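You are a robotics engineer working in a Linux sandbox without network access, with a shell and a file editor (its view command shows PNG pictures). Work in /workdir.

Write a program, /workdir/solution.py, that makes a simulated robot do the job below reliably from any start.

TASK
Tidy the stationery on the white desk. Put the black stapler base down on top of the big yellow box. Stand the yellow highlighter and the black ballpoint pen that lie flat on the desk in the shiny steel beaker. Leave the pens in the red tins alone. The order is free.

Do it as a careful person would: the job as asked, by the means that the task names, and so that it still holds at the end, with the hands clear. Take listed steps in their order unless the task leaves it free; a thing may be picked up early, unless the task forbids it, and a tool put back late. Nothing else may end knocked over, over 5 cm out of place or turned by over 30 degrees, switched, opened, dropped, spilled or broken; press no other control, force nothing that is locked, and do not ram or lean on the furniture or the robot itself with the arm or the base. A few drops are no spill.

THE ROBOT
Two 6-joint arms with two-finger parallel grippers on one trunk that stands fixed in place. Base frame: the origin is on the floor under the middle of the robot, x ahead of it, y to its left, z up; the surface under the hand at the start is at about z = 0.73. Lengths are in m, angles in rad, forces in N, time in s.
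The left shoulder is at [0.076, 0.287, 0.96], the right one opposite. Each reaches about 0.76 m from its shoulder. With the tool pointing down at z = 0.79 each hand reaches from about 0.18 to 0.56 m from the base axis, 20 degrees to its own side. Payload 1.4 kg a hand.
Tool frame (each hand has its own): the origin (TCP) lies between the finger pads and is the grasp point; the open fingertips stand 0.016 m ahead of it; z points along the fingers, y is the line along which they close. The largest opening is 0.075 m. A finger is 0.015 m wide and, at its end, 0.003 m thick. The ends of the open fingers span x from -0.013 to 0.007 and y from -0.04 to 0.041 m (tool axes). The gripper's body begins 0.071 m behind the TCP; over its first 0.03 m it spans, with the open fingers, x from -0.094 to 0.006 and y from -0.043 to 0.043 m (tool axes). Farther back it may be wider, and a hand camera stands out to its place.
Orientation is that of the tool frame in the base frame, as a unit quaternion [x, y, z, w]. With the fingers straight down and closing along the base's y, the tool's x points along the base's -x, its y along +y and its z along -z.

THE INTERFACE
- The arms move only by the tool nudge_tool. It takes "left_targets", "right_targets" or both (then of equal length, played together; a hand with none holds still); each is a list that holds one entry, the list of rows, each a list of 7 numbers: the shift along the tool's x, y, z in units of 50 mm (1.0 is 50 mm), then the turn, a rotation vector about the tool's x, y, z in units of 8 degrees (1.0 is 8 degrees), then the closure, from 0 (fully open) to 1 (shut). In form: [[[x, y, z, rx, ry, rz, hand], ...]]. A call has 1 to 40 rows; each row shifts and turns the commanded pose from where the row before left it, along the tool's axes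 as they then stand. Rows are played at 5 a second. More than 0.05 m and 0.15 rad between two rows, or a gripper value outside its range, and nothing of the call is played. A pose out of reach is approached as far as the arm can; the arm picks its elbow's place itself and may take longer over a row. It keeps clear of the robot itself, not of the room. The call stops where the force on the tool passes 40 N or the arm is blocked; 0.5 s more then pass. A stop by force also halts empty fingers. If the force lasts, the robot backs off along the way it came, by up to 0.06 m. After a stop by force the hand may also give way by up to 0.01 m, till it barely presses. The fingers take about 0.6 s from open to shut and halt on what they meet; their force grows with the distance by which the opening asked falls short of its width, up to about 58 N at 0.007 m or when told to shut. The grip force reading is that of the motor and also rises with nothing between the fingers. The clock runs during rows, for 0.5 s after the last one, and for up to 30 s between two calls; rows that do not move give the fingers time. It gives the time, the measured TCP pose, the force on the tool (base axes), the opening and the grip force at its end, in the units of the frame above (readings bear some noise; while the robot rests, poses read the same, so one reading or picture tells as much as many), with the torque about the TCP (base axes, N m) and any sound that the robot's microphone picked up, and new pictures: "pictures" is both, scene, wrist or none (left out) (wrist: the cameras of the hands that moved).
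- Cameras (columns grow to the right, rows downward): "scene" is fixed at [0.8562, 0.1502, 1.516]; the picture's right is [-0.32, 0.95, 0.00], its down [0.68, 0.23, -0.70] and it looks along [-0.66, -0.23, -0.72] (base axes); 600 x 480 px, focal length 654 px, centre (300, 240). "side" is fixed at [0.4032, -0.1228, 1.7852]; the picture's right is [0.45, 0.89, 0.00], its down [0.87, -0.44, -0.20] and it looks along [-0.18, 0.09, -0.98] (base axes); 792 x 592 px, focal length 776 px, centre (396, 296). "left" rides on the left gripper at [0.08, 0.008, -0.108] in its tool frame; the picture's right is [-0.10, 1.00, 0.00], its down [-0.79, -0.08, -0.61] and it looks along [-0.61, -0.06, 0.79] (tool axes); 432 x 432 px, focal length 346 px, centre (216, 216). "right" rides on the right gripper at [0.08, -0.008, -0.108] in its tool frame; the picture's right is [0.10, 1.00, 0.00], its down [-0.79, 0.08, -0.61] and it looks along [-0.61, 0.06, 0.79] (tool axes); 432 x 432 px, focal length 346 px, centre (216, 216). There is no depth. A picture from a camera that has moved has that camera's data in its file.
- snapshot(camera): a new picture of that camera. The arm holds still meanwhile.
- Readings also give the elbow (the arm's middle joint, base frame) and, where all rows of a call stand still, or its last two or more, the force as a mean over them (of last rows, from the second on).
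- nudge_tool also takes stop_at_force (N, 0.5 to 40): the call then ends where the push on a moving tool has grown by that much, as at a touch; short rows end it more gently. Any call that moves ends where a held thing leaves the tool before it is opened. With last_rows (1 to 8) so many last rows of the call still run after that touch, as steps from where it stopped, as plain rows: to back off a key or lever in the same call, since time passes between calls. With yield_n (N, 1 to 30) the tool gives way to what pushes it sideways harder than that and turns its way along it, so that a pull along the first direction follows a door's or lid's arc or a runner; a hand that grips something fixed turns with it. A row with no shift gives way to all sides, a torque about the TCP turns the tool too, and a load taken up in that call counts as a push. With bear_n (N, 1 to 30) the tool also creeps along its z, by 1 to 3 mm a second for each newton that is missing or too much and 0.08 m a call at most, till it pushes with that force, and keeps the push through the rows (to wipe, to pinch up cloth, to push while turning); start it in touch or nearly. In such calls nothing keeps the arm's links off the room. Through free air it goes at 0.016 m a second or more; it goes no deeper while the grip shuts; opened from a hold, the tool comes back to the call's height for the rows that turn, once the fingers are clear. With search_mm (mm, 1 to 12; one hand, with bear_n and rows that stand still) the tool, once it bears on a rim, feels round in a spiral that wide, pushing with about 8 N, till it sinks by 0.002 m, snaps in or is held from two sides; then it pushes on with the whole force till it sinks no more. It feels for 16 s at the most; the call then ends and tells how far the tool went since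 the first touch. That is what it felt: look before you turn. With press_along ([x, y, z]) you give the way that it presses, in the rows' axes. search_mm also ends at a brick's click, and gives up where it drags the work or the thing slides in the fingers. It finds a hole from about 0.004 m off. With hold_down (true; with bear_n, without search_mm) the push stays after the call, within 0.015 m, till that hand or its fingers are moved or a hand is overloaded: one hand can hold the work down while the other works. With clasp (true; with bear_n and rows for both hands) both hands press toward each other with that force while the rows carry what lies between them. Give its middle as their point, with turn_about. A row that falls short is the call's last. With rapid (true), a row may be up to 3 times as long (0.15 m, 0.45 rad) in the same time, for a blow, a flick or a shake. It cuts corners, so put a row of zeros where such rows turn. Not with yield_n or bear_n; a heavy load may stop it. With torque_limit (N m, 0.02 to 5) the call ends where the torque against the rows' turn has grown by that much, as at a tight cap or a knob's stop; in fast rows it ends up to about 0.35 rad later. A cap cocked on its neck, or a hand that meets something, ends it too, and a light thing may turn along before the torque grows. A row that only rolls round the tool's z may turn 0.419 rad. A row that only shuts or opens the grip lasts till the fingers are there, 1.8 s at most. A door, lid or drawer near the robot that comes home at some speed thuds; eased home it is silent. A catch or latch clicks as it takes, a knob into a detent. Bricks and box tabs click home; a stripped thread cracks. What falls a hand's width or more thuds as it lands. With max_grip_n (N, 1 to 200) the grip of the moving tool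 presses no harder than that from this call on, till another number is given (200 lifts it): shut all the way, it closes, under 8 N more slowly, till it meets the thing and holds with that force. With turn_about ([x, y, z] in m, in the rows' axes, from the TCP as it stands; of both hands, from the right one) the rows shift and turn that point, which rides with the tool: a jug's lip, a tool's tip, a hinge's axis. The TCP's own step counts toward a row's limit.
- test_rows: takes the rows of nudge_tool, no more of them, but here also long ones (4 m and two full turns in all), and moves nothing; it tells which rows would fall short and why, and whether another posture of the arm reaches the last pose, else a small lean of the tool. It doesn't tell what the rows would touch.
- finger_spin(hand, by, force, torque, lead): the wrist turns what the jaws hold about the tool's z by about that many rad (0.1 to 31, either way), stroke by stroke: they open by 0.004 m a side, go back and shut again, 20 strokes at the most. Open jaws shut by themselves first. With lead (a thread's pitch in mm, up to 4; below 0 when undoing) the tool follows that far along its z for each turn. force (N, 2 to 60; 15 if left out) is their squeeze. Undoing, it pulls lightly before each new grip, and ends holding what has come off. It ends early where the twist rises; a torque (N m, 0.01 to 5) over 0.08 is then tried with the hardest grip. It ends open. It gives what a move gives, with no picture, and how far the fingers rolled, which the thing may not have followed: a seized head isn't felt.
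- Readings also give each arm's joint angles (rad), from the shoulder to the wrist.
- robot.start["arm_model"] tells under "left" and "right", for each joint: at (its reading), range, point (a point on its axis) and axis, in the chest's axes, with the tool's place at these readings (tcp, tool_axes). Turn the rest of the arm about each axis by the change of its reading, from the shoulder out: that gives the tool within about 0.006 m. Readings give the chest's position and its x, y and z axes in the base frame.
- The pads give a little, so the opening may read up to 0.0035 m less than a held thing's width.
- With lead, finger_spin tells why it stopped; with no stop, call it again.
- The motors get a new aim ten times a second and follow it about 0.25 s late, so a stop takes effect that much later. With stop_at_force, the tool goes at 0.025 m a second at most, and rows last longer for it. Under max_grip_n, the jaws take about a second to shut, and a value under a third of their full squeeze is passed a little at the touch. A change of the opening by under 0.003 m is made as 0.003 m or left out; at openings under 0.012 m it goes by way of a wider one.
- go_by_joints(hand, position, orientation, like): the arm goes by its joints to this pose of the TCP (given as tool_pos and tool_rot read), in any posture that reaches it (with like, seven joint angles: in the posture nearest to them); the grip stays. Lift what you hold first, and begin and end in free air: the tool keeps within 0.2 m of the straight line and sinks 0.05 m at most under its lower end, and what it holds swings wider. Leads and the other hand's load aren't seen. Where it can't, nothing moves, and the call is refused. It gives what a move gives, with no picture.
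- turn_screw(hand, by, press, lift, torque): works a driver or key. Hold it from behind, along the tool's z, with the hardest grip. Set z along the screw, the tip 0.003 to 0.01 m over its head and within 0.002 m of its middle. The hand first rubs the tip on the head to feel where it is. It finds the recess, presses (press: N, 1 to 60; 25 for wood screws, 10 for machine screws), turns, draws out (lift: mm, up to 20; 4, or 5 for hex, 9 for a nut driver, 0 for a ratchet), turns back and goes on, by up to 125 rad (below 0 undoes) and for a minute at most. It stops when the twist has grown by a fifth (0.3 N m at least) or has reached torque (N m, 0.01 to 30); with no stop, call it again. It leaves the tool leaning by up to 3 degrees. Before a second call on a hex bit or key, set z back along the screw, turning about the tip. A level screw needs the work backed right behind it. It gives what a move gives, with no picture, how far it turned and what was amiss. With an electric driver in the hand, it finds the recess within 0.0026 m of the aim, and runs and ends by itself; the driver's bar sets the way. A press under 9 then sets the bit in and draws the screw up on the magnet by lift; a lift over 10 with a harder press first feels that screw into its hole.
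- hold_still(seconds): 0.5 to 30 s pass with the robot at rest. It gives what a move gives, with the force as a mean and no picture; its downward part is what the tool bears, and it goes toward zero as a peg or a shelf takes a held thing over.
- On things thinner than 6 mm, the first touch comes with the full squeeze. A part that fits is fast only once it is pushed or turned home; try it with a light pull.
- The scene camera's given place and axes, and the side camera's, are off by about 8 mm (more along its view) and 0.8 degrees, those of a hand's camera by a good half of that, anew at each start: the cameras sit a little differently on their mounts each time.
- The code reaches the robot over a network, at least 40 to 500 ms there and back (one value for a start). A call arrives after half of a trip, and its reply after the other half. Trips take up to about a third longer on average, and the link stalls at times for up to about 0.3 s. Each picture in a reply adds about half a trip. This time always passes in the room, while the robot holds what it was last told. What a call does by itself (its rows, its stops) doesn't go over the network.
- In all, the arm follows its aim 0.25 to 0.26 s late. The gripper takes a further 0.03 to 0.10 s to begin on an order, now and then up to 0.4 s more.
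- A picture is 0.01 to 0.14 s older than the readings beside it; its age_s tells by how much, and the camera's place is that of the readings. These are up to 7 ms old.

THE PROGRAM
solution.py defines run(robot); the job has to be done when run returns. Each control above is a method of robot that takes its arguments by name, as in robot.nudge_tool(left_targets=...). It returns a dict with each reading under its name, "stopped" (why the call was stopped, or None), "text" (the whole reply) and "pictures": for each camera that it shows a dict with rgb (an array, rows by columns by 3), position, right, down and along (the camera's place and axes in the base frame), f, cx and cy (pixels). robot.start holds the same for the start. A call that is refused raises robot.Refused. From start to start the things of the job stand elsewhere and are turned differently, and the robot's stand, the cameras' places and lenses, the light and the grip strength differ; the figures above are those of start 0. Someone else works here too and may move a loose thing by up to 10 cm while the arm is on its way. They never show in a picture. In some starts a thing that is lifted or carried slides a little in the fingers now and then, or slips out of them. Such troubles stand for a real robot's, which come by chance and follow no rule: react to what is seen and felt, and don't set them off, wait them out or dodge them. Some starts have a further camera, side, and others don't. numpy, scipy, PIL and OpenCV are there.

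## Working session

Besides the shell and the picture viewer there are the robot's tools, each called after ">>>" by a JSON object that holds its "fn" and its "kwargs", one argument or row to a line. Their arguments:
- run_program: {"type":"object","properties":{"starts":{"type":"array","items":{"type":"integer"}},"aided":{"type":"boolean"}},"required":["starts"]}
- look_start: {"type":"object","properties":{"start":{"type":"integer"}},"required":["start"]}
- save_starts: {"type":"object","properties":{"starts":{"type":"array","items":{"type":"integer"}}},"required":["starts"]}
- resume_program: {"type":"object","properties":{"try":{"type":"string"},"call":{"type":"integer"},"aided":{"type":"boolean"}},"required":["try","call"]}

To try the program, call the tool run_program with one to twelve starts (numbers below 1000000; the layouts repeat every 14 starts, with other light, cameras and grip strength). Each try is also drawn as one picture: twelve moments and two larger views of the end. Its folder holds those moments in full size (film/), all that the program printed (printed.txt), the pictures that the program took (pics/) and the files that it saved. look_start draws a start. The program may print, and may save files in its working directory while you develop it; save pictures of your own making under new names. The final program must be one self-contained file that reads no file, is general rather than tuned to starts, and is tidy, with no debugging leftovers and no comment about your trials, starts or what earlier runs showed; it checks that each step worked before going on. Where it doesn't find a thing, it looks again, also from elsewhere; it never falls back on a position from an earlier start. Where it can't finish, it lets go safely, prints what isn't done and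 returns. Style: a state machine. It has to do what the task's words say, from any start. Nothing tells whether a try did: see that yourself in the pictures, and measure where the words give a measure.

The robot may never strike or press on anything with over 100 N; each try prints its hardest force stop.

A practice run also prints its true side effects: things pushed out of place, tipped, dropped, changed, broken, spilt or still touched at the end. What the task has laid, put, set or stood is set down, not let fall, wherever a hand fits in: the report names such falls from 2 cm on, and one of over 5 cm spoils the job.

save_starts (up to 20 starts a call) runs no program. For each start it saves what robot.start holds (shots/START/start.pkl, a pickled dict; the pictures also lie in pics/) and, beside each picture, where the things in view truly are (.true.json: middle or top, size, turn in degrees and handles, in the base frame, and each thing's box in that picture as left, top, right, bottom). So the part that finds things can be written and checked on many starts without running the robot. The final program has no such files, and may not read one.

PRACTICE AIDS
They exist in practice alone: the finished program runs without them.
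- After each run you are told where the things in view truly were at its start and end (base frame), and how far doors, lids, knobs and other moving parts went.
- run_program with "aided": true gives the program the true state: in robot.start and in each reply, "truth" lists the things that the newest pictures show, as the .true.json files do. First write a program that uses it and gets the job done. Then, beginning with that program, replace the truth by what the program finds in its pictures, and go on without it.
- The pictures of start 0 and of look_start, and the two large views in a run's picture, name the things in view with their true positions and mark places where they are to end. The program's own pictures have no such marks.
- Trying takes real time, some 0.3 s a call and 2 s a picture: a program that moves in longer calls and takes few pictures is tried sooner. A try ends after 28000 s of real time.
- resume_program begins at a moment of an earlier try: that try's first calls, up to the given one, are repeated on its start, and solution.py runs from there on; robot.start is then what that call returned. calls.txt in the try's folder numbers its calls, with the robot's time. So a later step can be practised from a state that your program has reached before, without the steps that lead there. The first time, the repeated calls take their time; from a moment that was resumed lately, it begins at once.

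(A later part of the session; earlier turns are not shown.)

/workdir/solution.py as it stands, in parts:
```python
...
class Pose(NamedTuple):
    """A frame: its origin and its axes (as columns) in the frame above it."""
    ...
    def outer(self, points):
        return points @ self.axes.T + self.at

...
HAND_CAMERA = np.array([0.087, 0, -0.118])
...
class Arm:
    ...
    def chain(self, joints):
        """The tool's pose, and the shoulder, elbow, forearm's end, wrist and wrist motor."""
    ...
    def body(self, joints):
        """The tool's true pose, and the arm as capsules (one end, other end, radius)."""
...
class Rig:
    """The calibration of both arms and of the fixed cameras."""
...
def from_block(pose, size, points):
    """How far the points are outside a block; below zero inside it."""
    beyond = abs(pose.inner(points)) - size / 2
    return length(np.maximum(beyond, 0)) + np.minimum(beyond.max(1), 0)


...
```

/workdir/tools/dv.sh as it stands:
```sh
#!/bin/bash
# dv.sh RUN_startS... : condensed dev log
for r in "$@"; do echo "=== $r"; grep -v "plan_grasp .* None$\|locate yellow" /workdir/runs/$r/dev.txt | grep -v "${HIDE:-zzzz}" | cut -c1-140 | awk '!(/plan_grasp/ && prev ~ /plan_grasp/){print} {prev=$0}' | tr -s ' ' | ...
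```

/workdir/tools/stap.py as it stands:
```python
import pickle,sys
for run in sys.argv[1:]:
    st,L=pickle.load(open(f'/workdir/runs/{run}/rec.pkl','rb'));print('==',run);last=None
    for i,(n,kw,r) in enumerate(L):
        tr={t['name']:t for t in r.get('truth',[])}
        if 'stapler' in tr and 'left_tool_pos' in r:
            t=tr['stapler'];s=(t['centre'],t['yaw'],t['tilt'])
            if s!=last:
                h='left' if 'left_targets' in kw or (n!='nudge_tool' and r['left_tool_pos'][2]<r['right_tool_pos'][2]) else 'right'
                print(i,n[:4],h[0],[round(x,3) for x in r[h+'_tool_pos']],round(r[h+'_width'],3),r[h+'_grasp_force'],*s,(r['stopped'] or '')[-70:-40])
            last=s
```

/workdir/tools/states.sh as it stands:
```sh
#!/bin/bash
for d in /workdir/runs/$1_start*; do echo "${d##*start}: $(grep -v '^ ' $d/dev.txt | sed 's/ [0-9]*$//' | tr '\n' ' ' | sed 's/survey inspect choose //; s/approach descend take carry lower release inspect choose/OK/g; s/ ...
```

```bash
cd /workdir && tools/states.sh 018; HIDE="highl\|ballp\|beaker" tools/dv.sh 018_start6 | tail -n +12 | cut -c1-230;  python tools/stap.py 018_start6 | tail -12 | cut -c1-100; for s in 12 0; do python tools/stap.py 018_start$s | tail -n +8 | cut -c1-100 | awk 'NR%2'; done
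```

```text
0: approach descend Trouble: the stapler is no longer there. recover inspect choose adt carry TIPPED -60 -1 Trouble: accident. recover inspect choose adt lay_down inspect choose search inspect choose OK finish 
12: adt carry TIPPED 0 -1 Trouble: accident. recover inspect choose adt lay_down inspect choose search inspect choose OK finish 
6: adt carry TIPPED 90 Trouble: accident. recover inspect choose search inspect choose adt lay_down inspect choose adt lay_down Trouble: the left hand was stopped: out of reach. recover Trouble: the left hand was stopped: out of reach. recover Trouble: the left hand was stopped: out of reach. recover Trouble: the left hand was stopped: out of reach. recover Trouble: the left hand was stopped: out of reach. recover Trouble: the left hand was stopped: out of reach. recover Trouble: the left hand was stopped: out of reach. recover Trouble: the left hand was stopped: out of reach. recover Trouble: the left hand was stopped: out of reach. recover Trouble: the left hand was stopped: out of reach. recover Trouble: the left hand was stopped: out of reach. recover Trouble: the left hand was stopped: out of reach. recover Trouble: the left hand was stopped: out of reach. recover Trouble: the left hand was stopped: out of reach. give_up finish Not done: the stapler is not seen on the yellow box. 
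9: adt carry TIPPED 0 Trouble: accident. recover inspect choose adt lay_down inspect choose OK finish 
inspect 62| stapler None
choose 65| choose stapler left 0.3 open 0.075 None
search 65
inspect 101| stapler [ 0.3 -0.036 0.747] up -0.00 3.72 0.77
choose 103| choose stapler left 8.6 open 0.075 [0.36 0.03 0.75]
approach 103
descend 104| stapler [ 0.299 -0.036 0.747] up -0.00 1.69 0.84| sink [ 1. -0. 3.] 3| stapler [ 0.298 -0.036 0.747] up -0.00 1.56 0.80| sink [1. 0. 0.] 0| sink [-0. -1. -0.] -0| stapler [ 0.297 -0.036 0.747] up -0.00 0.86 0.75
take 116
lay_down 119| fit_held [-0.045 0. -0.012] -> [-0.045 0. -0.012] turn 0.00| sink [-1. 1. 0.] -1| sink [-2. 1. 3.] 2
inspect 129| stapler [0.361 0.033 0.749] up 0.00 2.00 0.78
choose 131| choose stapler left 3.7 open 0.075 [0.34 0.36 0.81]
approach 131
descend 132| stapler [0.361 0.032 0.749] up 0.00 1.92 0.83| sink [ 2. -2. 3.] 3| stapler [0.361 0.032 0.749] up 0.00 1.89 0.78| sink [ 1. 1. -0.] -0| sink [ 0. -2. -1.] -1| stapler [0.359 0.032 0.749] up 0.00 1.62 0.77
take 144
lay_down 147| fit_held [ 0.044 -0. 0.006] -> [0.042 0. 0.009] turn 0.02| sink [-2. -2. -3.] -11| sink [1. 0. 3.] -9
Trouble: the left hand was stopped: out of reach.
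recover 157
Trouble: the left hand was stopped: out of reach.
recover 160
Trouble: the left hand was stopped: out of reach.
recover 163
Trouble: the left hand was stopped: out of reach.
recover 166
Trouble: the left hand was stopped: out of reach.
recover 169
Trouble: the left hand was stopped: out of reach.
recover 172
Trouble: the left hand was stopped: out of reach.
recover 175
Trouble: the left hand was stopped: out of reach.
recover 178
Trouble: the left hand was stopped: out of reach.
recover 181
Trouble: the left hand was stopped: out of reach.
recover 184
Trouble: the left hand was stopped: out of reach.
recover 187
Trouble: the left hand was stopped: out of reach.
recover 190
Trouble: the left hand was stopped: out of reach.
recover 193
Trouble: the left hand was stopped: out of reach.
give_up 196
finish 199
Not done: the stapler is not seen on the yellow box.|
119 nudg l [0.32, 0.007, 0.788] 0.051 22.2 [0.368, 0.022, 0.78] -154.0 91 
123 nudg l [0.319, 0.007, 0.775] 0.051 21.9 [0.367, 0.021, 0.767] -153.0 91 
124 nudg l [0.318, 0.007, 0.759] 0.05 21.2 [0.365, 0.022, 0.751] -153.0 91 
125 nudg l [0.319, 0.006, 0.76] 0.074 0.0 [0.366, 0.023, 0.749] -155.0 91 
144 nudg l [0.317, 0.011, 0.757] 0.05 26.1 [0.366, 0.023, 0.749] -154.0 91 
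146 nudg l [0.309, 0.018, 0.781] 0.05 25.5 [0.358, 0.03, 0.771] -155.0 89 
147 nudg l [0.389, 0.251, 0.9] 0.049 20.6 [0.357, 0.26, 0.862] -14.0 59 
148 nudg l [0.36, 0.407, 0.843] 0.049 24.4 [0.343, 0.363, 0.822] 56.0 17 
152 nudg l [0.353, 0.402, 0.836] 0.049 23.9 [0.335, 0.357, 0.816] 54.0 14 
153 nudg l [0.355, 0.405, 0.823] 0.049 23.9 [0.338, 0.359, 0.804] 54.0 13 
154 nudg l [0.356, 0.405, 0.825] 0.075 0.8 [0.337, 0.362, 0.797] 56.0 4 
156 nudg l [0.325, 0.43, 0.819] 0.074 0.1 [0.333, 0.363, 0.796] 59.0 0 
80 nudg r [0.343, -0.001, 0.778] 0.049 21.1 [0.296, -0.004, 0.772] 2.0 93 
85 nudg r [0.427, 0.204, 0.813] 0.049 26.3 [0.388, 0.237, 0.811] -38.0 15 
87 nudg r [0.427, 0.203, 0.8] 0.074 0.1 [0.385, 0.233, 0.796] -38.0 0 
147 nudg l [0.379, 0.235, 0.839] 0.034 54.3 [0.381, 0.235, 0.821] -38.0 1 
152 nudg l [0.352, 0.249, 0.83] 0.034 54.2 [0.35, 0.248, 0.812] 31.0 1 
157 nudg l [0.355, 0.251, 0.814] 0.075 0.1 [0.353, 0.25, 0.796] 32.0 0 
69 nudg l [0.307, 0.069, 0.801] 0.055 0.1 [0.297, 0.021, 0.749] 4.0 91 
95 nudg l [0.256, 0.191, 0.835] 0.049 23.0 [0.28, 0.158, 0.843] 137.0 49 
100 nudg l [0.264, 0.222, 0.838] 0.049 23.1 [0.3, 0.224, 0.824] -161.0 15 
102 nudg l [0.265, 0.223, 0.822] 0.074 0.6 [0.301, 0.229, 0.798] -162.0 6 
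105 nudg l [0.209, 0.48, 0.995] 0.074 0.0 [0.304, 0.235, 0.796] -167.0 0 
161 nudg l [0.294, 0.238, 0.845] 0.034 58.4 [0.301, 0.237, 0.828] -168.0 1 
166 nudg l [0.355, 0.226, 0.829] 0.034 58.2 [0.362, 0.225, 0.813] 178.0 2 
171 nudg l [0.356, 0.228, 0.817] 0.075 0.0 [0.365, 0.226, 0.796] 178.0 0 
```

```bash
cd /workdir && python - <<'E'
import pickle,re
st,L=pickle.load(open('runs/018_start6/rec.pkl','rb'))
for i in (156,159): print(L[i][2]['left_joint angles'],re.findall(r'\(row[^)]*\)',L[i][2]['text']))
E
cat > tools/t_body3.py <<'E'
import sys,numpy as np,pickle
sys.path.insert(0,'/workdir')
from solution import *
from scipy.optimize import minimize
st,out=pickle.load(open('runs/013_start0/probe.pkl','rb'))
arm=Rig(st).arms['right']
d=np.load('/tmp/body.npz');G,B=d['G'][:,:6],d['B'][:,:6]
G=G[(d['G'][:,15]<0.32)];G=G[np.random.default_rng(0).permutation(len(G))[:3000]]
names='mid cuff wrist motor barrel cam palm1 palm2 palm3 palm4 tcp'.split()
def pts(j):
    t,k=arm.chain(j)
    return np.vstack([(k[1]+k[2])/2,k[2:],t.outer(np.array([[-0.044,0,-0.1],HAND_CAMERA,[-0.09,0.04,-0.08],[-0.09,-0.04,-0.08],[0,0.04,-0.08],[0,-0.04,-0.08],[0,0,0]]))])
PG,PB=np.array([pts(j) for j in G]),np.array([pts(j) for j in B])
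def f(P,p):
    x,z0,z1,y,px,pr,br,bz=p[:8];r=p[8:];Q=P.reshape(-1,3)
    a=from_block(Pose(np.array([0,0,(z0+z1)/2]),np.eye(3)),np.array([2*x,2*y,z1-z0]),Q)
    b=np.hypot(Q[:,0]-px,Q[:,1])-pr
    c=np.hypot(np.hypot(Q[:,0]-arm.base[0],abs(Q[:,1])-0.287),np.maximum(Q[:,2]-bz,0))-br
    D=np.stack([a,b,c]).reshape(3,len(P),-1)-r
    return D.min((0,2)),D
def loss(p):
    g,b=f(PG,p)[0],f(PB,p)[0]
    return np.logaddexp(0,-g/0.004).sum()+4*np.logaddexp(0,b/0.004).sum()+((p-p0)**2).sum()*300
p0=np.array([0.15,0.83,0.92,0.45,-0.03,0.04,0.04,0.97]+[0.04]*5+[0.02]*6)
p=minimize(loss,p0,method='L-BFGS-B',options=dict(eps=1e-4,maxiter=80)).x
g,(b,D)=f(PG,p)[0],f(PB,p)
print(p[:8].round(3),dict(zip(names,p[8:].round(3))));print('good<0',(g<0).mean(),np.percentile(g,[0,0.5,2]).round(3),'bad',np.percentile(b,[10,50,90,97,100]).round(3))
import collections;print(collections.Counter((int(i//len(names)),names[i%len(names)]) for i in D.transpose(1,0,2).reshape(len(PB),-1).argmin(1)))
print([f(pts(np.array(j))[None],p)[0] for j in ([1.185,0.915,1.183,0.988,1.389,-1.595],)])
for k in np.argsort(-b)[:6]: print(b[k].round(3),B[k].round(2),PB[k,2].round(2))
E
python tools/t_body3.py
```

```text
[-1.03, 0.873, 0.0, 2.012, 0.771, 0.18, -0.492] ["(row 6: the arm would meet the robot's body; short by 0.004 m and 0.0 rad)"]
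[-1.031, 0.874, 0.0, 2.012, 0.771, 0.178, -0.492] ["(row 1: the arm would meet the robot's body; short by 0.007 m and 0.0 rad)"]
[ 0.153  0.802  0.907  0.433 -0.042  0.026  0.059  0.976] {'mid': np.float64(0.037), 'cuff': np.float64(0.04), 'wrist': np.float64(0.044), 'motor': np.float64(0.041), 'barrel': np.float64(0.03), 'cam': np.float64(0.019), 'palm1': np.float64(0.005), 'palm2': np.float64(-0.001), 'palm3': np.float64(0.042), 'palm4': np.float64(0.046), 'tcp': np.float64(-0.021)}
good<0 0.036333333333333336 [-0.049 -0.021 -0.007] bad [-0.027 -0.012  0.004  0.012  0.021]
Counter({(0, 'palm3'): 49, (0, 'palm4'): 34, (2, 'cam'): 16, (0, 'palm1'): 11, (2, 'palm4'): 11, (0, 'cam'): 10, (2, 'palm3'): 7, (0, 'palm2'): 6, (0, 'tcp'): 1, (0, 'wrist'): 1, (2, 'motor'): 1, (2, 'palm2'): 1, (2, 'palm1'): 1})
[array([0.01189981])]
0.021 [-0.98 -0.67  2.48  1.29  1.15  1.85] [ 0.12 -0.39  1.09]
0.021 [-0.57  0.35  2.49  0.47  1.69  1.48] [ 0.25 -0.42  0.92]
0.017 [-0.06  0.29  2.25  1.18  1.46  0.42] [ 0.3  -0.32  0.98]
0.013 [0.9  0.51 1.79 1.09 1.27 0.85] [ 0.28 -0.02  1.  ]
0.012 [-0.65 -0.21  2.32  1.43  1.41  0.02] [ 0.2  -0.41  1.07]
0.011 [-0.43  0.21  2.27  1.03  1.75 -0.86] [ 0.28 -0.4   0.99]
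```

```bash
cd /workdir && ls && cat build.sh && wc -l src/*.py && cat src/p6_job.py
```

```text
__pycache__
build.sh
pics
runs
shots
solution.py
src
start0
tools
view
#!/bin/bash
cd /workdir; cat src/p[0-9]*_*.py > solution.py; [ -n "$2" ] && cat src/dev_$2.py >> solution.py; [ "$1" = dev ] && cat src/dev_footer.py >> solution.py; python -m py_compile solution.py && wc -l solution.py
   26 src/dev_accident.py
   58 src/dev_footer.py
   32 src/dev_probe.py
   26 src/dev_tip.py
   50 src/geo.py
  250 src/p1_geometry.py
  273 src/p2_vision.py
  108 src/p3a_survey.py
  129 src/p3b_finding.py
  385 src/p4_planning.py
   88 src/p5_driving.py
  366 src/p6_job.py
 1791 total


# ---------------------------------------------------------------------------- the job

# Poses of the left tool (x, y, z, yaw and tilt in degrees); the right one mirrors them.
PARKED = (0.21, 0.49, 0.99, 35, -5)
TOUR = np.array([(0.46, 0.26, 0.97, 0, -8), (0.42, 0.26, 0.97, -75, 0), (0.42, 0.14, 0.94, -90, 15),
                 (0.3, 0.12, 0.93, -15, -25), (0.4, 0.06, 0.96, 45, -5), (0.3, 0.06, 0.98, -10, 0),
                 (0.28, 0.2, 0.99, 0, 0)])
DETOURS = (0, 0, 0, 0, 0), (0.02, 0.1, 0, 15, -5), (-0.04, 0.03, 0.01, -15, -10)
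ORDER = HIGHLIGHTER, BALLPOINT, STAPLER
MOST_GRASPS, MOST_SEARCHES, MOST_CORRECTIONS, MOST_TROUBLES = 8, 3, 5, 15
STUCK = 0.014
FIRM_GRIP, LIGHT_GRIP = 200, 25     # N; the light one doesn't work the stapler


def station(arm, x, y, z, yaw, tilt):
    return Pose(np.array([x, y * arm.side, z]),
                about_z(yaw * DEGREE * arm.side) @ about_y(tilt * DEGREE) @ FINGERS_DOWN)


class Job:
    """The state machine: each state is a method that returns the next state."""

    def __init__(self, robot):
        self.driver = Driver(robot)
        self.rig = self.driver.rig
        self.desk = None
        self.views = []                          # taken since the last change on the desk
        self.thing = self.plan = self.stop = None
        self.held = None                         # the held thing's pose in the tool frame
        self.source = None                       # where it lay
        self.released = set()
        self.grasps, self.searches = Counter(), Counter()
        self.surveys = self.corrections = self.troubles = 0

    @property
    def arm(self):
        return self.plan.arm

    # -- moving

    def go(self, arm, goal, opening=None):
        """Takes a hand, and what it holds, to a pose, clear of what is on the desk."""
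        driver, joints = self.driver, arm.joints(goal)
        if joints is None:
            raise Trouble(f'the {arm.name} hand cannot reach its goal')
        load = (self.thing, self.held) if self.held else None
        path = plan_path(self.desk, arm, driver.joints(arm.name), joints, driver.opening(arm.name), load)
        driver.travel(arm.name, path, STEADY if load else BRISK, opening)

    def rise(self, height):
        """Lifts the working hand straight up, as far as it can go."""
        tool = self.driver.tool(self.arm.name)
        for part in (1, 0.7, 0.4):
            goal = tool.shifted(UP * height * part)
            if self.arm.leeway(self.arm.joints(goal)) > 0:
                self.driver.ease(self.arm.name, goal, GENTLE)
                break

    def sink(self, goal, pace, opening=None):
        """Lowers the working hand to a pose, and gives by how much something has held it up."""
        driver, hand = self.driver, self.arm.name
        driver.ease(hand, goal, pace, opening)
        return min(driver.tool(hand).at[2] - goal.at[2], -driver.lag(hand)[2])

    def draw_back(self):
        """Takes the working hand up from its stop or, if a finger is under the thing, out sideways."""
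        tool = self.driver.tool(self.arm.name)
        if self.stop.away[2] < 0 and not self.held:
            self.driver.ease(self.arm.name, tool.shifted(self.stop.away), SLOW)
        else:
            self.rise(np.clip(self.stop.hover.at[2] - tool.at[2], 0.01, 0.14))

    def let_go(self):
        self.held = None
        self.driver.grip(self.arm.name, max(self.stop.opening, self.driver.asked[self.arm.name]))

    def park(self, arm):
        if length(self.driver.tool(arm.name).at - station(arm, *PARKED).at) > 0.03:
            self.go(arm, station(arm, *PARKED), FULL_OPENING)

    # -- looking

    def tour(self, arm, count):
        """Adds the hand's views of its side of the desk, from other places each time."""
        for pose in TOUR + DETOURS[count % len(DETOURS)]:
            with suppress(Trouble):
                self.driver.play(arm.name, [station(arm, *pose)], BRISK, FULL_OPENING)
            self.views += self.driver.look(arm.name)
        with suppress(Trouble):
            self.driver.play(arm.name, [station(arm, *PARKED)], BRISK)

    def look_closely(self, arm, goal):
        """Adds the hand's view of the top of the box or the beaker."""
        if goal.name in self.desk.poses:
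            top = self.desk.poses[goal.name].at + UP * (goal.size[2] / 2 + 0.015)
            tool = plan_vantage(self.desk, arm, top)
            if tool:
                self.go(arm, tool, FULL_OPENING)
                self.views += self.driver.look(arm.name)

    def look(self):
        return self.driver.look(self.arm.name, *self.rig.fixed)

    # -- checking

    def movement(self, thing, views):
        """Notes where a thing is now and gives how far it moved; None if it is no longer there."""
        result = locate(thing, views, self.desk.poses, self.desk.bare)
        if result.sure:
            return self.desk.note(thing, result.pose)
        return None if result.refuted else 0

    def take_stock(self, views):
        """Notes where all the things are, and forgets those that are no longer where they were."""
        desk, poses = self.desk, self.desk.poses
        for name, thing in THINGS.items():
            if not (thing in PENS and desk.done(thing)):
                result = locate(thing, views, poses, desk.bare)
                if result and result.sure:
                    desk.note(thing, result.pose)
                elif result and result.refuted:
                    poses.pop(name, None)
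            gone = name not in poses and (thing in self.released or self.searches[thing])
            if thing in PENS and BEAKER.name in poses and (gone or desk.done(thing)):
                pose = find_standing(thing, poses[BEAKER.name], views)
                if pose:
                    poses[name] = pose

    def holding(self):
        width = abs(self.held.axes[1]) @ self.thing.size
        return 0.55 * width < self.driver.opening(self.arm.name) < 1.1 * width + 0.002

    def check_grip(self):
        if not self.holding():
            raise Trouble(f'the {self.thing.name} is not in the hand')

    def check_hold(self):
        """Sees how the thing sits in the hand now, and gives the views."""
        self.check_grip()
        views, tool = self.look(), self.driver.tool(self.arm.name)
        self.held = fit_held(self.thing, tool, self.held, views)
        self.desk.poses[self.thing.name] = tool.then(self.held)
        return views

    def correct(self, state):
        """Goes back to an earlier state, but not for ever."""
        self.corrections += 1
        if self.corrections > MOST_CORRECTIONS:
            raise Trouble(f'the hand does not get in line with the {self.thing.name}')
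        return state

    # -- states

    def survey(self):
        """Looks at the desk from many sides, and calibrates the arms and cameras on it."""
        for hand, arm in self.rig.arms.items():
            with suppress(Trouble):
                self.driver.play(hand, [station(arm, *PARKED)], BRISK)
        self.views += self.driver.look(*self.rig.fixed)
        for arm in self.rig.arms.values():
            self.tour(arm, self.surveys)
        self.surveys += 1
        poses = calibrate(self.rig, self.views)
        if len(poses) < len(THINGS) and self.surveys < len(DETOURS):
            return self.survey
        self.desk, self.views = Desk(poses, self.views), []
        return self.inspect

    def inspect(self):
        """With both hands out of the way, sees how things stand."""
        for arm in self.rig.arms.values():
            self.park(arm)
        views, self.views = self.views + self.driver.look(*self.rig.fixed), []
        self.take_stock(views)
        return self.choose

    def choose(self):
        """Picks the next thing, the hand for it and the grasp."""
        desk = self.desk
        for thing in ORDER:
            if desk.done(thing) or self.grasps[thing] >= MOST_GRASPS:
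                continue
            if thing.name in desk.poses and goal_of(thing).name in desk.poses:
                task = desk, self.rig.arms.values(), thing, desk.poses[thing.name]
                plan = plan_grasp(*task) or plan_relay(*task)
                if plan:
                    self.thing, self.plan = thing, plan
                    self.grasps[thing] += 1
                    self.corrections = 0
                    return self.approach
            elif self.searches[thing] < MOST_SEARCHES:
                self.thing = thing
                return self.search
        return self.finish

    def search(self):
        """Looks for what is missing with the hands' cameras."""
        for arm in self.rig.arms.values():
            self.look_closely(arm, goal_of(self.thing))
            self.park(arm)
            self.tour(arm, self.searches[self.thing] + 1)
        self.searches[self.thing] += 1
        return self.inspect

    def approach(self):
        self.stop = self.plan.grasp
        self.go(self.arm, self.stop.hover, FULL_OPENING)
        return self.descend

    def descend(self):
        """Goes down round the thing in stages, and before each next one sees that it's still there."""
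        thing = self.thing
        grasp = self.desk.poses[thing.name].inverse().then(self.stop.tool)
        lowest = 0 if thing is STAPLER else -0.003
        for heights, leeway in (((), 0.015), ((0.05,), 0.008), ((0.018, lowest), 0.008)):
            tool = self.desk.poses[thing.name].then(grasp)
            for height in heights:
                pace = GENTLE if height > 0.02 else SLOW
                if self.sink(tool.shifted(UP * height), pace, self.stop.opening) > STUCK:
                    raise Trouble(f'the hand does not get down to the {thing.name}')
            way = self.movement(thing, self.look())
            if way is None:
                raise Trouble(f'the {thing.name} is no longer there')
            if way > leeway:
                self.draw_back()
                return self.correct(self.aim_anew)
        return self.take

    def aim_anew(self):
        """Plans the grasp again for a thing that has been moved."""
        thing, plan = self.thing, None
        if self.movement(thing, self.look()) is not None:
            plan = plan_grasp(self.desk, [self.arm], thing, self.desk.poses[thing.name])
        if not plan or plan.cost > self.plan.cost + 4:
            return self.inspect
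        self.plan = plan
        return self.approach

    def take(self):
        """Grips the thing and lifts it."""
        driver, hand = self.driver, self.arm.name
        self.source = self.desk.poses[self.thing.name]
        driver.grip(hand, 0, max_grip_n=LIGHT_GRIP if fallen(self.thing, self.source) else FIRM_GRIP)
        self.held = pinched(driver.tool(hand).inverse().then(self.source))
        self.check_grip()
        self.rise(0.04)
        self.check_grip()
        return self.lay_down if self.plan.berth else self.carry

    def plan_stop(self):
        desk, arm, thing = self.desk, self.arm, self.thing
        stop = plan_release(desk, arm, thing, self.held, self.driver.joints(arm.name), WORST_COST)
        if not stop:
            raise Trouble(f'there is no way to put down the {thing.name}')
        self.stop = stop if thing is STAPLER else way_in(desk, arm, thing, self.held, stop)

    def carry(self):
        """Brings the thing over its goal, and there looks at both of them again."""
        thing = self.thing
        self.plan_stop()
        self.go(self.arm, self.stop.hover)
        if self.movement(goal_of(thing), self.check_hold()) is None:
            raise Trouble(f'the {goal_of(thing).name} is no longer there')
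        self.plan_stop()
        step = self.driver.tool(self.arm.name).inverse().then(self.stop.hover)
        if length(step.at) > 0.03 or length(turn_of(step.axes)) > 0.3:
            return self.correct(self.carry)
        return self.lower

    def lower(self):
        """Sets the thing down in stages, and sees that nothing is in its way."""
        thing, stop = self.thing, self.stop
        if thing is STAPLER:
            shifts = [UP * 0.016, UP * -0.004]
        else:
            shifts = [stop.away, stop.away - UP * 0.008, *np.linspace(stop.away - UP * 0.04, 0, 4)]
        for shift in shifts:
            lag = self.sink(stop.tool.shifted(shift), SLOW)
            self.check_grip()
            if lag > STUCK:
                if thing is STAPLER or shift[2] + lag > 0.035:
                    raise Trouble(f'the {thing.name} has met something')
                break
        self.desk.poses[thing.name] = self.driver.tool(self.arm.name).then(self.held)
        if (self.movement(goal_of(thing), self.look()) or 0) > 0.015:
            self.draw_back()
            return self.correct(self.carry)
        return self.release

    def release(self):
        """Lets go and draws back. The thing only counts as put away once it is seen there."""
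        thing = self.thing
        self.released.add(thing)
        try:
            self.let_go()
            self.rise(max(self.stop.away[2], 0.07))
            self.look_closely(self.arm, goal_of(thing))
            self.park(self.arm)
        finally:
            del self.desk.poses[thing.name]
        return self.inspect

    def lay_down(self):
        """Lays the held thing down at its berth: back where it was, or where it is easier to take."""
        berth = self.plan.berth
        self.go(self.arm, berth.then(self.held.inverse()).shifted(UP * 0.03))
        self.check_hold()
        self.stop = berth_stop(self.thing, self.held, berth)
        for height in (0.016, -0.002):
            if self.sink(self.stop.tool.shifted(UP * height), SLOW) > STUCK:
                break
        self.let_go()
        self.desk.poses[self.thing.name] = berth
        self.draw_back()
        self.park(self.arm)
        del self.desk.poses[self.thing.name]
        return self.inspect

    def recover(self):
        """After trouble, gets the working hand empty and free."""
        self.views = []
        if self.plan:
            self.desk.failures.append((self.arm, self.plan.grasp.tool))
        if self.held:
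            self.driver.grip(self.arm.name, 0)
            if self.holding():
                self.draw_back()
                self.plan = self.plan._replace(berth=self.source)
                return self.lay_down
            self.desk.poses.pop(self.thing.name, None)
        if self.stop:
            self.let_go()
            self.draw_back()
        return self.inspect

    def give_up(self):
        """Leaves the hand empty and raised, as far as that can still be done."""
        if self.held:
            self.plan = self.plan._replace(berth=self.source)
            with suppress(Trouble):
                self.lay_down()
        if self.stop:
            with suppress(Trouble):
                self.let_go()
                self.draw_back()
        return self.finish

    def finish(self):
        for thing in ORDER:
            if not self.desk.done(thing):
                where = 'on' if thing is STAPLER else 'in'
                print(f'Not done: the {thing.name} is not seen {where} the {goal_of(thing).name}.')


def run(robot):
    job = Job(robot)
    state = job.survey
    while state:
        try:
            state = state()
        except Trouble as trouble:
            print(f'Trouble: {trouble}.')
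            job.troubles += 1
            state = job.recover if job.troubles < MOST_TROUBLES else job.give_up
```

```bash
cd /workdir && cat src/p1_geometry.py src/p2_vision.py
```

```text
"""Tidy the desk: the stapler onto the yellow box, both loose pens into the steel beaker.

The program surveys the desk, calibrates its arms and cameras on the things that it sees, and
then runs a state machine that picks, carries, sets down and checks one thing after the other.
Lengths are in m, angles in rad, and places in the robot's base frame unless said otherwise.
"""
from collections import Counter
from contextlib import suppress
from dataclasses import dataclass
from functools import lru_cache
from itertools import product
from typing import NamedTuple

import cv2
import numpy as np
from scipy.interpolate import interp1d
from scipy.spatial.transform import Rotation, Slerp

# ---------------------------------------------------------------------------- geometry

DESK = 0.73
UP = np.array([0.0, 0.0, 1.0])
DEGREE = np.pi / 180


def about_x(angle):
    c, s = np.cos(angle), np.sin(angle)
    return np.array([[1, 0, 0], [0, c, -s], [0, s, c]])


def about_y(angle):
    c, s = np.cos(angle), np.sin(angle)
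    return np.array([[c, 0, s], [0, 1, 0], [-s, 0, c]])


def about_z(angle):
    c, s = np.cos(angle), np.sin(angle)
    return np.array([[c, -s, 0], [s, c, 0], [0, 0, 1]])


def about(vector):
    return cv2.Rodrigues(np.asarray(vector, float))[0]


def turn_of(axes):
    return Rotation.from_matrix(axes).as_rotvec()


def heading(vector):
    return np.arctan2(vector[1], vector[0])


def length(vector):
    return np.linalg.norm(vector, axis=-1)


class Pose(NamedTuple):
    """A frame: its origin and its axes (as columns) in the frame above it."""
    at: np.ndarray
    axes: np.ndarray

    def outer(self, points):
        return points @ self.axes.T + self.at

    def inner(self, points):
        return (points - self.at) @ self.axes

    def then(self, other):
        return Pose(self.outer(other.at), self.axes @ other.axes)

    def inverse(self):
        return Pose(-self.at @ self.axes, self.axes.T)

    def shifted(self, shift):
        return Pose(self.at + shift, self.axes)

    def slid(self, step):
        """Moved over the desk by (x, y, turn about the vertical)."""
        return Pose(self.at + [step[0], step[1], 0], about_z(step[2]) @ self.axes)


def block(xs, ys, zs):
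    return np.array(list(product(xs, ys, zs)), float)


def ring(radius, height, count=48):
    angles = np.linspace(0, 2 * np.pi, count, endpoint=False)
    return np.c_[radius * np.cos(angles), radius * np.sin(angles), np.full(count, height)]


def tube(*sections):
    """Points of a body along x, from oval sections (x, half width, half height, middle z)."""
    circle = ring(1, 0, 16)
    return np.vstack([np.c_[np.full(16, x), circle[:, 0] * wide, z + circle[:, 1] * high]
                      for x, wide, high, z in sections])


def solve(errors, start, spread, tolerance, rounds=4, trust=1.0):
    """Robust least squares for unknowns that lie about `spread` from zero."""
    guess = np.array(start, float)
    for _ in range(rounds):
        now = errors(guess)
        slope = np.stack([(errors(guess + step) - now) / 1e-3 for step in np.diag(spread * 1e-3)], 1)
        weighted = slope.T * trust / (tolerance ** 2 + now ** 2)
        guess -= spread * np.linalg.solve(weighted @ slope + np.eye(len(guess)),
                                          weighted @ now + guess / spread)
    return guess


# ---------------------------------------------------------------------------- the things

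@dataclass(frozen=True, eq=False)
class Thing:
    """A thing of the job. Its frame lies in its middle, x along it and z up as it stands."""
    name: str
    tone: str
    size: np.ndarray
    points: np.ndarray

    @property
    def ends(self):
        return np.outer([-0.5, 0.5], [self.size[0], 0, 0])

    def lying(self, x, y, yaw, floor=DESK):
        return Pose(np.array([x, y, floor + self.size[2] / 2]), about_z(yaw))


def pen_shape(*sections):
    return tube(*[(x, radius, radius, 0) for x, radius in sections])


BOX = Thing('yellow box', 'yellow', np.array([0.16, 0.1, 0.05]),
            block((-0.0794, 0.0794), (-0.0495, 0.0495), (-0.025, 0.0245)))
STAPLER = Thing('stapler', 'dark', np.array([0.15, 0.038, 0.056]), np.vstack([
    *[block((-x, x), (-y, y), (-0.028, -0.021))
      for x, y in ((0.074, 0.0085), (0.071, 0.015), (0.0645, 0.018))],
    tube((-0.069, 0.008, 0.0055, 0.0175), (-0.062, 0.0165, 0.0115, 0.02), (-0.03, 0.019, 0.013, 0.02),
         (0.021, 0.0187, 0.013, 0.014), (0.067, 0.0174, 0.012, 0.004), (0.073, 0.012, 0.009, 0.0))]))
BEAKER = Thing('beaker', 'dark', np.array([0.076, 0.076, 0.11]), ring(0.038, 0.0555))
HIGHLIGHTER = Thing('highlighter', 'yellow', np.array([0.115, 0.017, 0.017]),
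                    pen_shape((-0.0566, 0.0028), (-0.0444, 0.0074), (0.056, 0.0086)))
BALLPOINT = Thing('ballpoint pen', 'dark', np.array([0.14, 0.009, 0.01]),
                  pen_shape((-0.069, 0.0015), (-0.056, 0.004), (0.0, 0.0045), (0.069, 0.0043)))
BOX_TOP = DESK + BOX.size[2]
BEAKER_FLOOR, BEAKER_RIM = DESK + 0.005, DESK + BEAKER.size[2]
PENS = HIGHLIGHTER, BALLPOINT
THINGS = {thing.name: thing for thing in (BOX, STAPLER, BEAKER, HIGHLIGHTER, BALLPOINT)}


# ---------------------------------------------------------------------------- the arms

FULL_OPENING = 0.075
FINGERS_DOWN = np.diag([-1.0, 1.0, -1.0])
TOOL_IN_WRIST = np.array([[0, 0, 1.0], [0, 1, 0], [-1, 0, 0]])
TCP_FROM_WRIST = np.array([0.0441, 0, 0.1663])
SHOULDER_OUT, UPPER_ARM, FOREARM, WRIST = 0.02, 0.264, np.array([0.245, 0, 0.06]), 0.074
FINGER = np.vstack([block((-0.013, 0.007), (0, 0.003), (0.016,)),
                    block((-0.03, 0.006), (0, 0.008), (-0.01,)),
                    block((-0.092, 0.006), (0, 0.027), (-0.058, -0.075))])
PALM = block((-0.094, 0.006), (-0.043, 0.043), (-0.071, -0.095))
HAND_CAMERA = np.array([0.087, 0, -0.118])

# What may be amiss with an arm: its joints' zeros, its place, its camera's place and aim.
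ARM_SPREAD = np.r_[np.array([0.6, 0.6, 0.8, 3.5, 3.5, 3.5]) * DEGREE, [0.006] * 3,
                   [0.007] * 3, [0.3 * DEGREE] * 3]


def fingers(opening):
    """The corners of both fingers in the tool frame."""
    return [(FINGER + [0, opening / 2, 0]) * [1, side, 1] for side in (1, -1)]


class Arm:
    """An arm's kinematics, both as its motors read and as corrected by the calibration."""

    def __init__(self, name, start):
        model = start['arm_model'][name]
        self.name = name
        self.side = 1 if name == 'left' else -1
        self.base = np.r_[model['point'][0][:2], 0] + start['chest position']
        self.low, self.high = np.delete(model['range'], 2, 0).T
        self.usual = self.read_joints(Pose(self.base + [0.34, -0.1 * self.side, -0.14], FINGERS_DOWN))
        self.calibrate(np.zeros(len(ARM_SPREAD)))

    def calibrate(self, faults):
        """Takes on the faults; the arm's own place is off by faults[6:9] in its usual posture."""
        self.faults = faults
        self.zeros = faults[:6]
        self.shift = (faults[6:9] + self.read_pose(self.usual).at
                      - self.read_pose(self.usual + self.zeros).at)

    def chain(self, joints):
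        """The tool's pose, and the shoulder, elbow, forearm's end, wrist and wrist motor."""
        swing = about_z(-self.side * joints[0])
        pitch = joints[1] + joints[2] - np.pi / 2
        hand = swing @ about_y(pitch + joints[3])
        shoulder = self.base + swing[:, 0] * SHOULDER_OUT
        elbow = shoulder + swing @ about_y(joints[1])[:, 2] * UPPER_ARM
        cuff = elbow + swing @ about_y(pitch) @ FOREARM
        wrist = cuff + hand[:, 0] * WRIST
        axes = (hand @ about_z(self.side * (joints[4] - np.pi / 2))
                @ about_x(-self.side * joints[5]) @ TOOL_IN_WRIST)
        return (Pose(wrist + axes @ TCP_FROM_WRIST, axes),
                np.array([shoulder, elbow, cuff, wrist, wrist + hand[:, 2] * 0.065]))

    def read_pose(self, joints):
        return self.chain(joints)[0]

    def read_joints(self, pose):
        """The joint angles (elbow up) at which the motors read this pose, or None."""
        wrist = pose.at - pose.axes @ TCP_FROM_WRIST - self.base
        swing = heading(wrist)
        hand = about_z(-swing) @ pose.axes @ TOOL_IN_WRIST.T
        pitch = np.arctan2(-hand[2, 0], hand[0, 0])
        out = np.hypot(*wrist[:2]) - SHOULDER_OUT - WRIST * np.cos(pitch)
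        up = wrist[2] + WRIST * np.sin(pitch)
        span, forearm = np.hypot(out, up), np.hypot(FOREARM[0], FOREARM[2])
        if not 0.1 < span < UPPER_ARM + forearm:
            return None
        lean = np.arctan2(out, up) - np.arccos(
            (UPPER_ARM ** 2 + span ** 2 - forearm ** 2) / (2 * UPPER_ARM * span))
        slope = (np.arctan2(UPPER_ARM * np.cos(lean) - up, out - UPPER_ARM * np.sin(lean))
                 + np.arctan2(FOREARM[2], FOREARM[0]))
        return np.array([-self.side * swing, lean, slope - lean + np.pi / 2, pitch - slope,
                         self.side * np.arcsin(np.clip(hand[1, 0], -1, 1)) + np.pi / 2,
                         -self.side * np.arctan2(-hand[1, 2], hand[1, 1])])

    def pose(self, joints):
        """Where the tool truly is at these readings."""
        return self.read_pose(joints + self.zeros).shifted(self.shift)

    def joints(self, pose):
        """The readings at which the tool truly has this pose, or None."""
        joints = self.read_joints(pose.shifted(-self.shift))
        return None if joints is None else joints - self.zeros

    def leeway(self, joints):
        """How far the posture is from a joint's end and from the stretched elbow."""
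        if joints is None:
            return -1.0
        return min(np.min(joints - self.low), np.min(self.high - joints), joints[2] - 0.45)

    def body(self, joints):
        """The tool's true pose, and the arm as capsules (one end, other end, radius)."""
        tool, knots = self.chain(joints + self.zeros)
        tool = tool.shifted(self.shift)
        shoulder, elbow, cuff, wrist, motor = knots + self.shift
        barrel, camera = tool.outer(np.array([[-0.044, 0, -0.1], HAND_CAMERA]))
        return tool, [(shoulder, elbow, 0.05), (elbow, cuff, 0.055), (cuff, motor, 0.04),
                      (wrist, motor, 0.04), (wrist, barrel, 0.035), (barrel, camera, 0.019)]


# ---------------------------------------------------------------------------- seeing

FIXED_SPREAD = np.r_[[0.008] * 3, [0.6 * DEGREE] * 3]
CELL = 0.002
GRID = np.stack(np.meshgrid(np.arange(0.08, 0.84, CELL), np.arange(-0.6, 0.64, CELL),
                            indexing='ij'), -1)
WITHIN_REACH = (abs(GRID[..., 0] - 0.46) < 0.26) & (abs(GRID[..., 1] - 0.02) < 0.5)


def ramp(values, zero, one):
    return np.clip((values - zero) / (one - zero), 0, 1)


def sample(image, pixels):
    xs, ys = np.moveaxis(pixels.astype(np.float32), -1, 0)
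    return cv2.remap(image, xs, ys, cv2.INTER_LINEAR).reshape(xs.shape)


def cell_of(points):
    cells = np.round((points[..., :2] - GRID[0, 0]) / CELL).astype(int)
    return tuple(np.moveaxis(np.clip(cells, 0, np.array(GRID.shape[:2]) - 1), -1, 0))


class Camera(NamedTuple):
    frame: Pose
    focal: float
    middle: np.ndarray

    def depth(self, points):
        return self.frame.inner(points)[..., 2]

    def project(self, points):
        local = self.frame.inner(points)
        return local[..., :2] / np.maximum(local[..., 2:], 0.01) * self.focal + self.middle


class Rig:
    """The calibration of both arms and of the fixed cameras."""

    def __init__(self, start):
        self.arms = {name: Arm(name, start) for name in ('left', 'right')}
        self.fixed = {name: np.zeros(6) for name in start['pictures'] if name not in self.arms}

    def faults(self, name):
        return self.arms[name].faults if name in self.arms else self.fixed[name]

    def spread(self, name):
        return ARM_SPREAD if name in self.arms else FIXED_SPREAD

    def calibrate(self, name, faults):
        if name in self.arms:
            self.arms[name].calibrate(faults)
        else:
            self.fixed[name] = faults


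class View:
    """A picture, with the arms' postures and openings at the time."""

    def __init__(self, rig, name, picture, postures):
        self.rig, self.name, self.postures = rig, name, postures
        axes = np.array([picture[key] for key in ('right', 'down', 'along')]).T
        self.given = Pose(np.array(picture['position']), Rotation.from_matrix(axes).as_matrix())
        if name in rig.arms:
            self.given = rig.arms[name].read_pose(postures[name][0]).inverse().then(self.given)
        self.lens = picture['f'], np.array([picture['cx'], picture['cy']]) - 0.5
        rgb = cv2.GaussianBlur(np.asarray(picture['rgb'], np.float32), (0, 0), 0.6)
        red, green, blue = cv2.split(rgb)
        self.grey = (red + green + blue) / 3
        self.tones = {'yellow': (red + green) / 2 - blue, 'dark': -self.grey}
        self.yellow = ramp((np.minimum(red, green) - blue) / (np.maximum(red, green) + 15), 0.25, 0.4)
        self.coloured = ramp(np.ptp(rgb, axis=2) / (rgb.max(2) + 15), 0.22, 0.32)
        self.refresh()

    def mounted(self):
        """The calibrated camera in its tool's frame or, if it is fixed, in the base frame."""
        faults = self.rig.faults(self.name)[-6:]
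        return Camera(Pose(self.given.at + faults[:3], about(faults[3:]) @ self.given.axes), *self.lens)

    def aimed(self):
        camera = self.mounted()
        if self.name not in self.rig.arms:
            return camera
        tool = self.rig.arms[self.name].pose(self.postures[self.name][0])
        return camera._replace(frame=tool.then(camera.frame))

    def refresh(self):
        """Brings the camera and the mask of what the robot hides up to the calibration."""
        self.camera = self.aimed()
        self.clear = np.ones(self.grey.shape, np.float32)
        for name, (joints, opening) in self.postures.items():
            tool, capsules = self.rig.arms[name].body(joints)
            for part in (*fingers(opening), PALM):
                self.cover(self.clear, tool.outer(part), 0.003 if name == self.name else 0.01)
            if name != self.name:
                for one, other, radius in capsules:
                    self.cover(self.clear, np.array([one, other]), radius + 0.005)
        pixels = self.camera.project(np.dstack([GRID[::4, ::4], np.full(GRID[::4, ::4].shape[:2], DESK)]))
        bright = sample(cv2.blur(self.grey, (5, 5)) * self.clear, pixels)
        bright = cv2.erode(cv2.dilate(bright, np.ones((15, 15))), np.ones((9, 9)))
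        self.desk_grey = cv2.resize(bright, GRID.shape[1::-1]) + 10

    def cover(self, mask, points, margin):
        """Clears the mask over the hull of these points, widened by the margin."""
        points = points[self.camera.depth(points) > 0.02]
        if len(points):
            rim = ring(margin, 0, 8) @ self.camera.frame.axes.T
            pixels = self.camera.project((points[:, None] + rim).reshape(-1, 3))
            cv2.fillConvexPoly(mask, cv2.convexHull(np.round(pixels).astype(np.int32)), 0)

    def without(self, bodies):
        """The mask of what neither the robot nor these bodies (sets of points) hide."""
        mask = self.clear.copy()
        for points in bodies:
            self.cover(mask, points, 0.003)
        return mask

    def plan(self, height, mask):
        """The picture laid on a level plane: maps of seen, dark, yellow and other than desk."""
        pixels = self.camera.project(np.dstack([GRID, np.full(GRID.shape[:2], height)]))
        seen = (sample(mask, pixels) > 0.99).astype(np.float32)
        coloured = sample(self.coloured, pixels)
        dark = ramp(sample(self.grey, pixels) / self.desk_grey, 0.7, 0.5) * (1 - coloured) * seen
        return {'seen': seen, 'dark': dark, 'yellow': sample(self.yellow, pixels),
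                'other': np.maximum(dark, coloured)}


def bulk(thing, pose):
    """The points of all that a thing hides."""
    foot = ring(0.028, -0.055) if thing is BEAKER else thing.points[:0]
    return pose.outer(np.vstack([thing.points, foot]))


def stencil(thing):
    """Groups of level points: those that show the thing, and those that show what is round it."""
    if thing is BEAKER:
        return ([half[:, :2] for half in np.split(ring(0.033, 0, 32), 2)],
                [half[:, :2] for half in np.split(ring(0.042, 0, 32), 2)])
    long, wide = thing.size[:2] / 2
    across = np.linspace(-1, 1, 3) * max(wide - 0.007, 0.001)
    along = np.linspace(-1, 1, 18) * (long - 0.007)
    inside = [block(part, across, [0])[:, :2] for part in np.split(along, 3)]
    beside, beyond = wide + (0.02 if thing is STAPLER else 0.01), long + 0.015
    around = [block(along, [beside], [0]), block(along, [-beside], [0]),
              block([-beyond, beyond], [-beside, 0, beside], [0])]
    return inside, [group[:, :2] for group in around]


def spot(thing, view, mask, floor=DESK, where=WITHIN_REACH):
    """The likeliest poses of a thing in one picture, each with a score of up to 1."""
    heights = {BEAKER.name: [0.11], BOX.name: [0.005, 0.045], STAPLER.name: [0.003, 0.04]}.get(
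        thing.name, [thing.size[2] / 2])
    plans = [view.plan(floor + height, mask) for height in heights]
    maps = {key: np.min([plan[key] for plan in plans], 0) for key in plans[0]}
    if thing is STAPLER:
        maps['dark'] = cv2.morphologyEx(maps['dark'], cv2.MORPH_CLOSE, np.ones((7, 7)))
    own = 'other' if thing is BEAKER else thing.tone
    foreign = 'other' if thing is BALLPOINT and floor == DESK else own
    seen = maps['seen']
    match, apart = seen * (2 * maps[own] - 1), seen * (1 - 2 * maps[foreign])
    cells = np.flatnonzero(where & WITHIN_REACH & (seen > 0 if thing is BEAKER else match > 0))
    if not len(cells):
        return []
    inside, around = stencil(thing)
    yaws = np.arange(0, np.pi, 5 * DEGREE) if thing is not BEAKER else np.arange(4) * np.pi / 4
    scores = []
    for yaw in yaws:
        parts = []
        for evidence, groups in ((match, inside), (apart, around)):
            for group in groups:
                steps = np.round(group @ about_z(yaw)[:2, :2].T / CELL).astype(int) @ [GRID.shape[1], 1]
                parts.append(evidence.ravel()[steps[:, None] + cells].mean(0))
        scores.append(0.7 * np.mean(parts, 0) + 0.3 * np.min(parts, 0))
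    best, yaw = np.max(scores, 0), yaws[np.argmax(scores, 0)]
    places = GRID.reshape(-1, 2)[cells]
    found = []
    while len(found) < 3 and best.max() > 0.15:
        k = best.argmax()
        found.append((best[k], thing.lying(*places[k], yaw[k], floor)))
        best[length(places - places[k]) < 0.04] = -1
    return found


class Outline(NamedTuple):
    """Points of a thing's outline, and for each the line in the picture on which it was seen."""
    points: np.ndarray
    normals: np.ndarray
    offsets: np.ndarray
    in_sight: float
    found: float

    def errors(self, camera, pose):
        return np.sum(camera.project(pose.outer(self.points)) * self.normals, 1) - self.offsets


def trace(thing, pose, view, mask, reach, count=72):
    """Looks for the thing's edge across its expected outline, up to `reach` to either side."""
    camera = view.camera
    if camera.depth(pose.outer(thing.points)).min() < 0.03:
        return Outline(np.zeros((0, 3)), np.zeros((0, 2)), np.zeros(0), 0, 0)
    corners = camera.project(pose.outer(thing.points))
    hull = cv2.convexHull(corners.astype(np.float32), returnPoints=False)[:, 0]
    ahead = np.roll(hull, -1)
    sides = corners[ahead] - corners[hull]
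    normals = sides[:, ::-1] * [1, -1] / length(sides)[:, None]
    bends = np.arccos(np.clip(np.sum(np.roll(normals, 1, 0) * np.roll(normals, -1, 0), 1), -1, 1))
    shares = length(sides) / length(sides).sum() + 0.02 * bends
    marks = np.interp((np.arange(count) + 0.5) / count, np.r_[0, shares.cumsum()] / shares.sum(),
                      np.arange(len(hull) + 1))
    side, part = marks.astype(int), marks[:, None] % 1
    points = thing.points[hull[side]] * (1 - part) + thing.points[ahead[side]] * part
    normals, pixels = normals[side], camera.project(pose.outer(points))

    span = max(2, int(reach * camera.focal / camera.depth(pose.at)))
    steps = np.arange(-span - 2, span + 3)
    probes = pixels[:, None] + normals[:, None] * steps[:, None]
    tone, grey, clear = (sample(image, probes) for image in (view.tones[thing.tone], view.grey, mask))
    fall = tone[:, :-2] - tone[:, 2:]
    clear = (clear[:, :-2] > 0.99) & (clear[:, 2:] > 0.99)
    strong = clear & (fall > 0.14 * (grey[:, 2:] + 20))
    peaks = strong[:, 1:-1] & (fall[:, 1:-1] >= fall[:, :-2]) & (fall[:, 1:-1] > fall[:, 2:])
    merit = peaks * fall[:, 1:-1] * np.exp(-(steps[2:-2] / span) ** 2)
    rows = np.flatnonzero(merit.max(1) > 0)
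    k = merit[rows].argmax(1) + 1
    before, peak, after = (fall[rows, k + step] for step in (-1, 0, 1))
    edge = steps[k + 1] + 0.5 * (before - after) / (before + after - 2 * peak)
    return Outline(points[rows], normals[rows], np.sum(pixels[rows] * normals[rows], 1) + edge,
                   clear[:, span + 1].mean(), np.sum(abs(edge) < 0.6 * span + 0.5) / count)


class Fit(NamedTuple):
    pose: Pose
    in_sight: float
    found: float

    @property
    def quality(self):
        return self.found / (self.in_sight + 0.05)

    @property
    def evidence(self):
        return self.found - 0.5 * self.in_sight

    @property
    def sure(self):
        return self.quality > np.interp(self.in_sight, (2, 4), (0.68, 0.56)) and self.in_sight > 0.35

    @property
    def refuted(self):
        return self.quality < 0.5 and self.in_sight > 0.6


def fit(thing, pose, sights, move=Pose.slid, spread=(0.02, 0.02, 0.3)):
    """Moves a thing till its outline fits the pictures; `sights` pairs views with masks."""
    step = np.zeros(len(spread))
    for reach in (0.01, 0.006, 0.003):
        outlines = [(view.camera, trace(thing, move(pose, step), view, mask, reach))
                    for view, mask in sights]
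        step = solve(lambda trial: np.concatenate([line.errors(camera, move(pose, trial))
                                                   for camera, line in outlines]),
                     step, np.array(spread), reach * 250, rounds=3)
    pose = move(pose, step)
    outlines = [trace(thing, pose, view, mask, 0.003) for view, mask in sights]
    return Fit(pose, sum(line.in_sight for line in outlines), sum(line.found for line in outlines))


def fit_either_way(thing, pose, sights):
    """Like fit, also trying the thing turned end for end."""
    turns = (0,) if thing is BOX or thing is BEAKER else (0, np.pi)
    return max((fit(thing, pose.slid([0, 0, turn]), sights) for turn in turns),
               key=lambda result: result.found)
```

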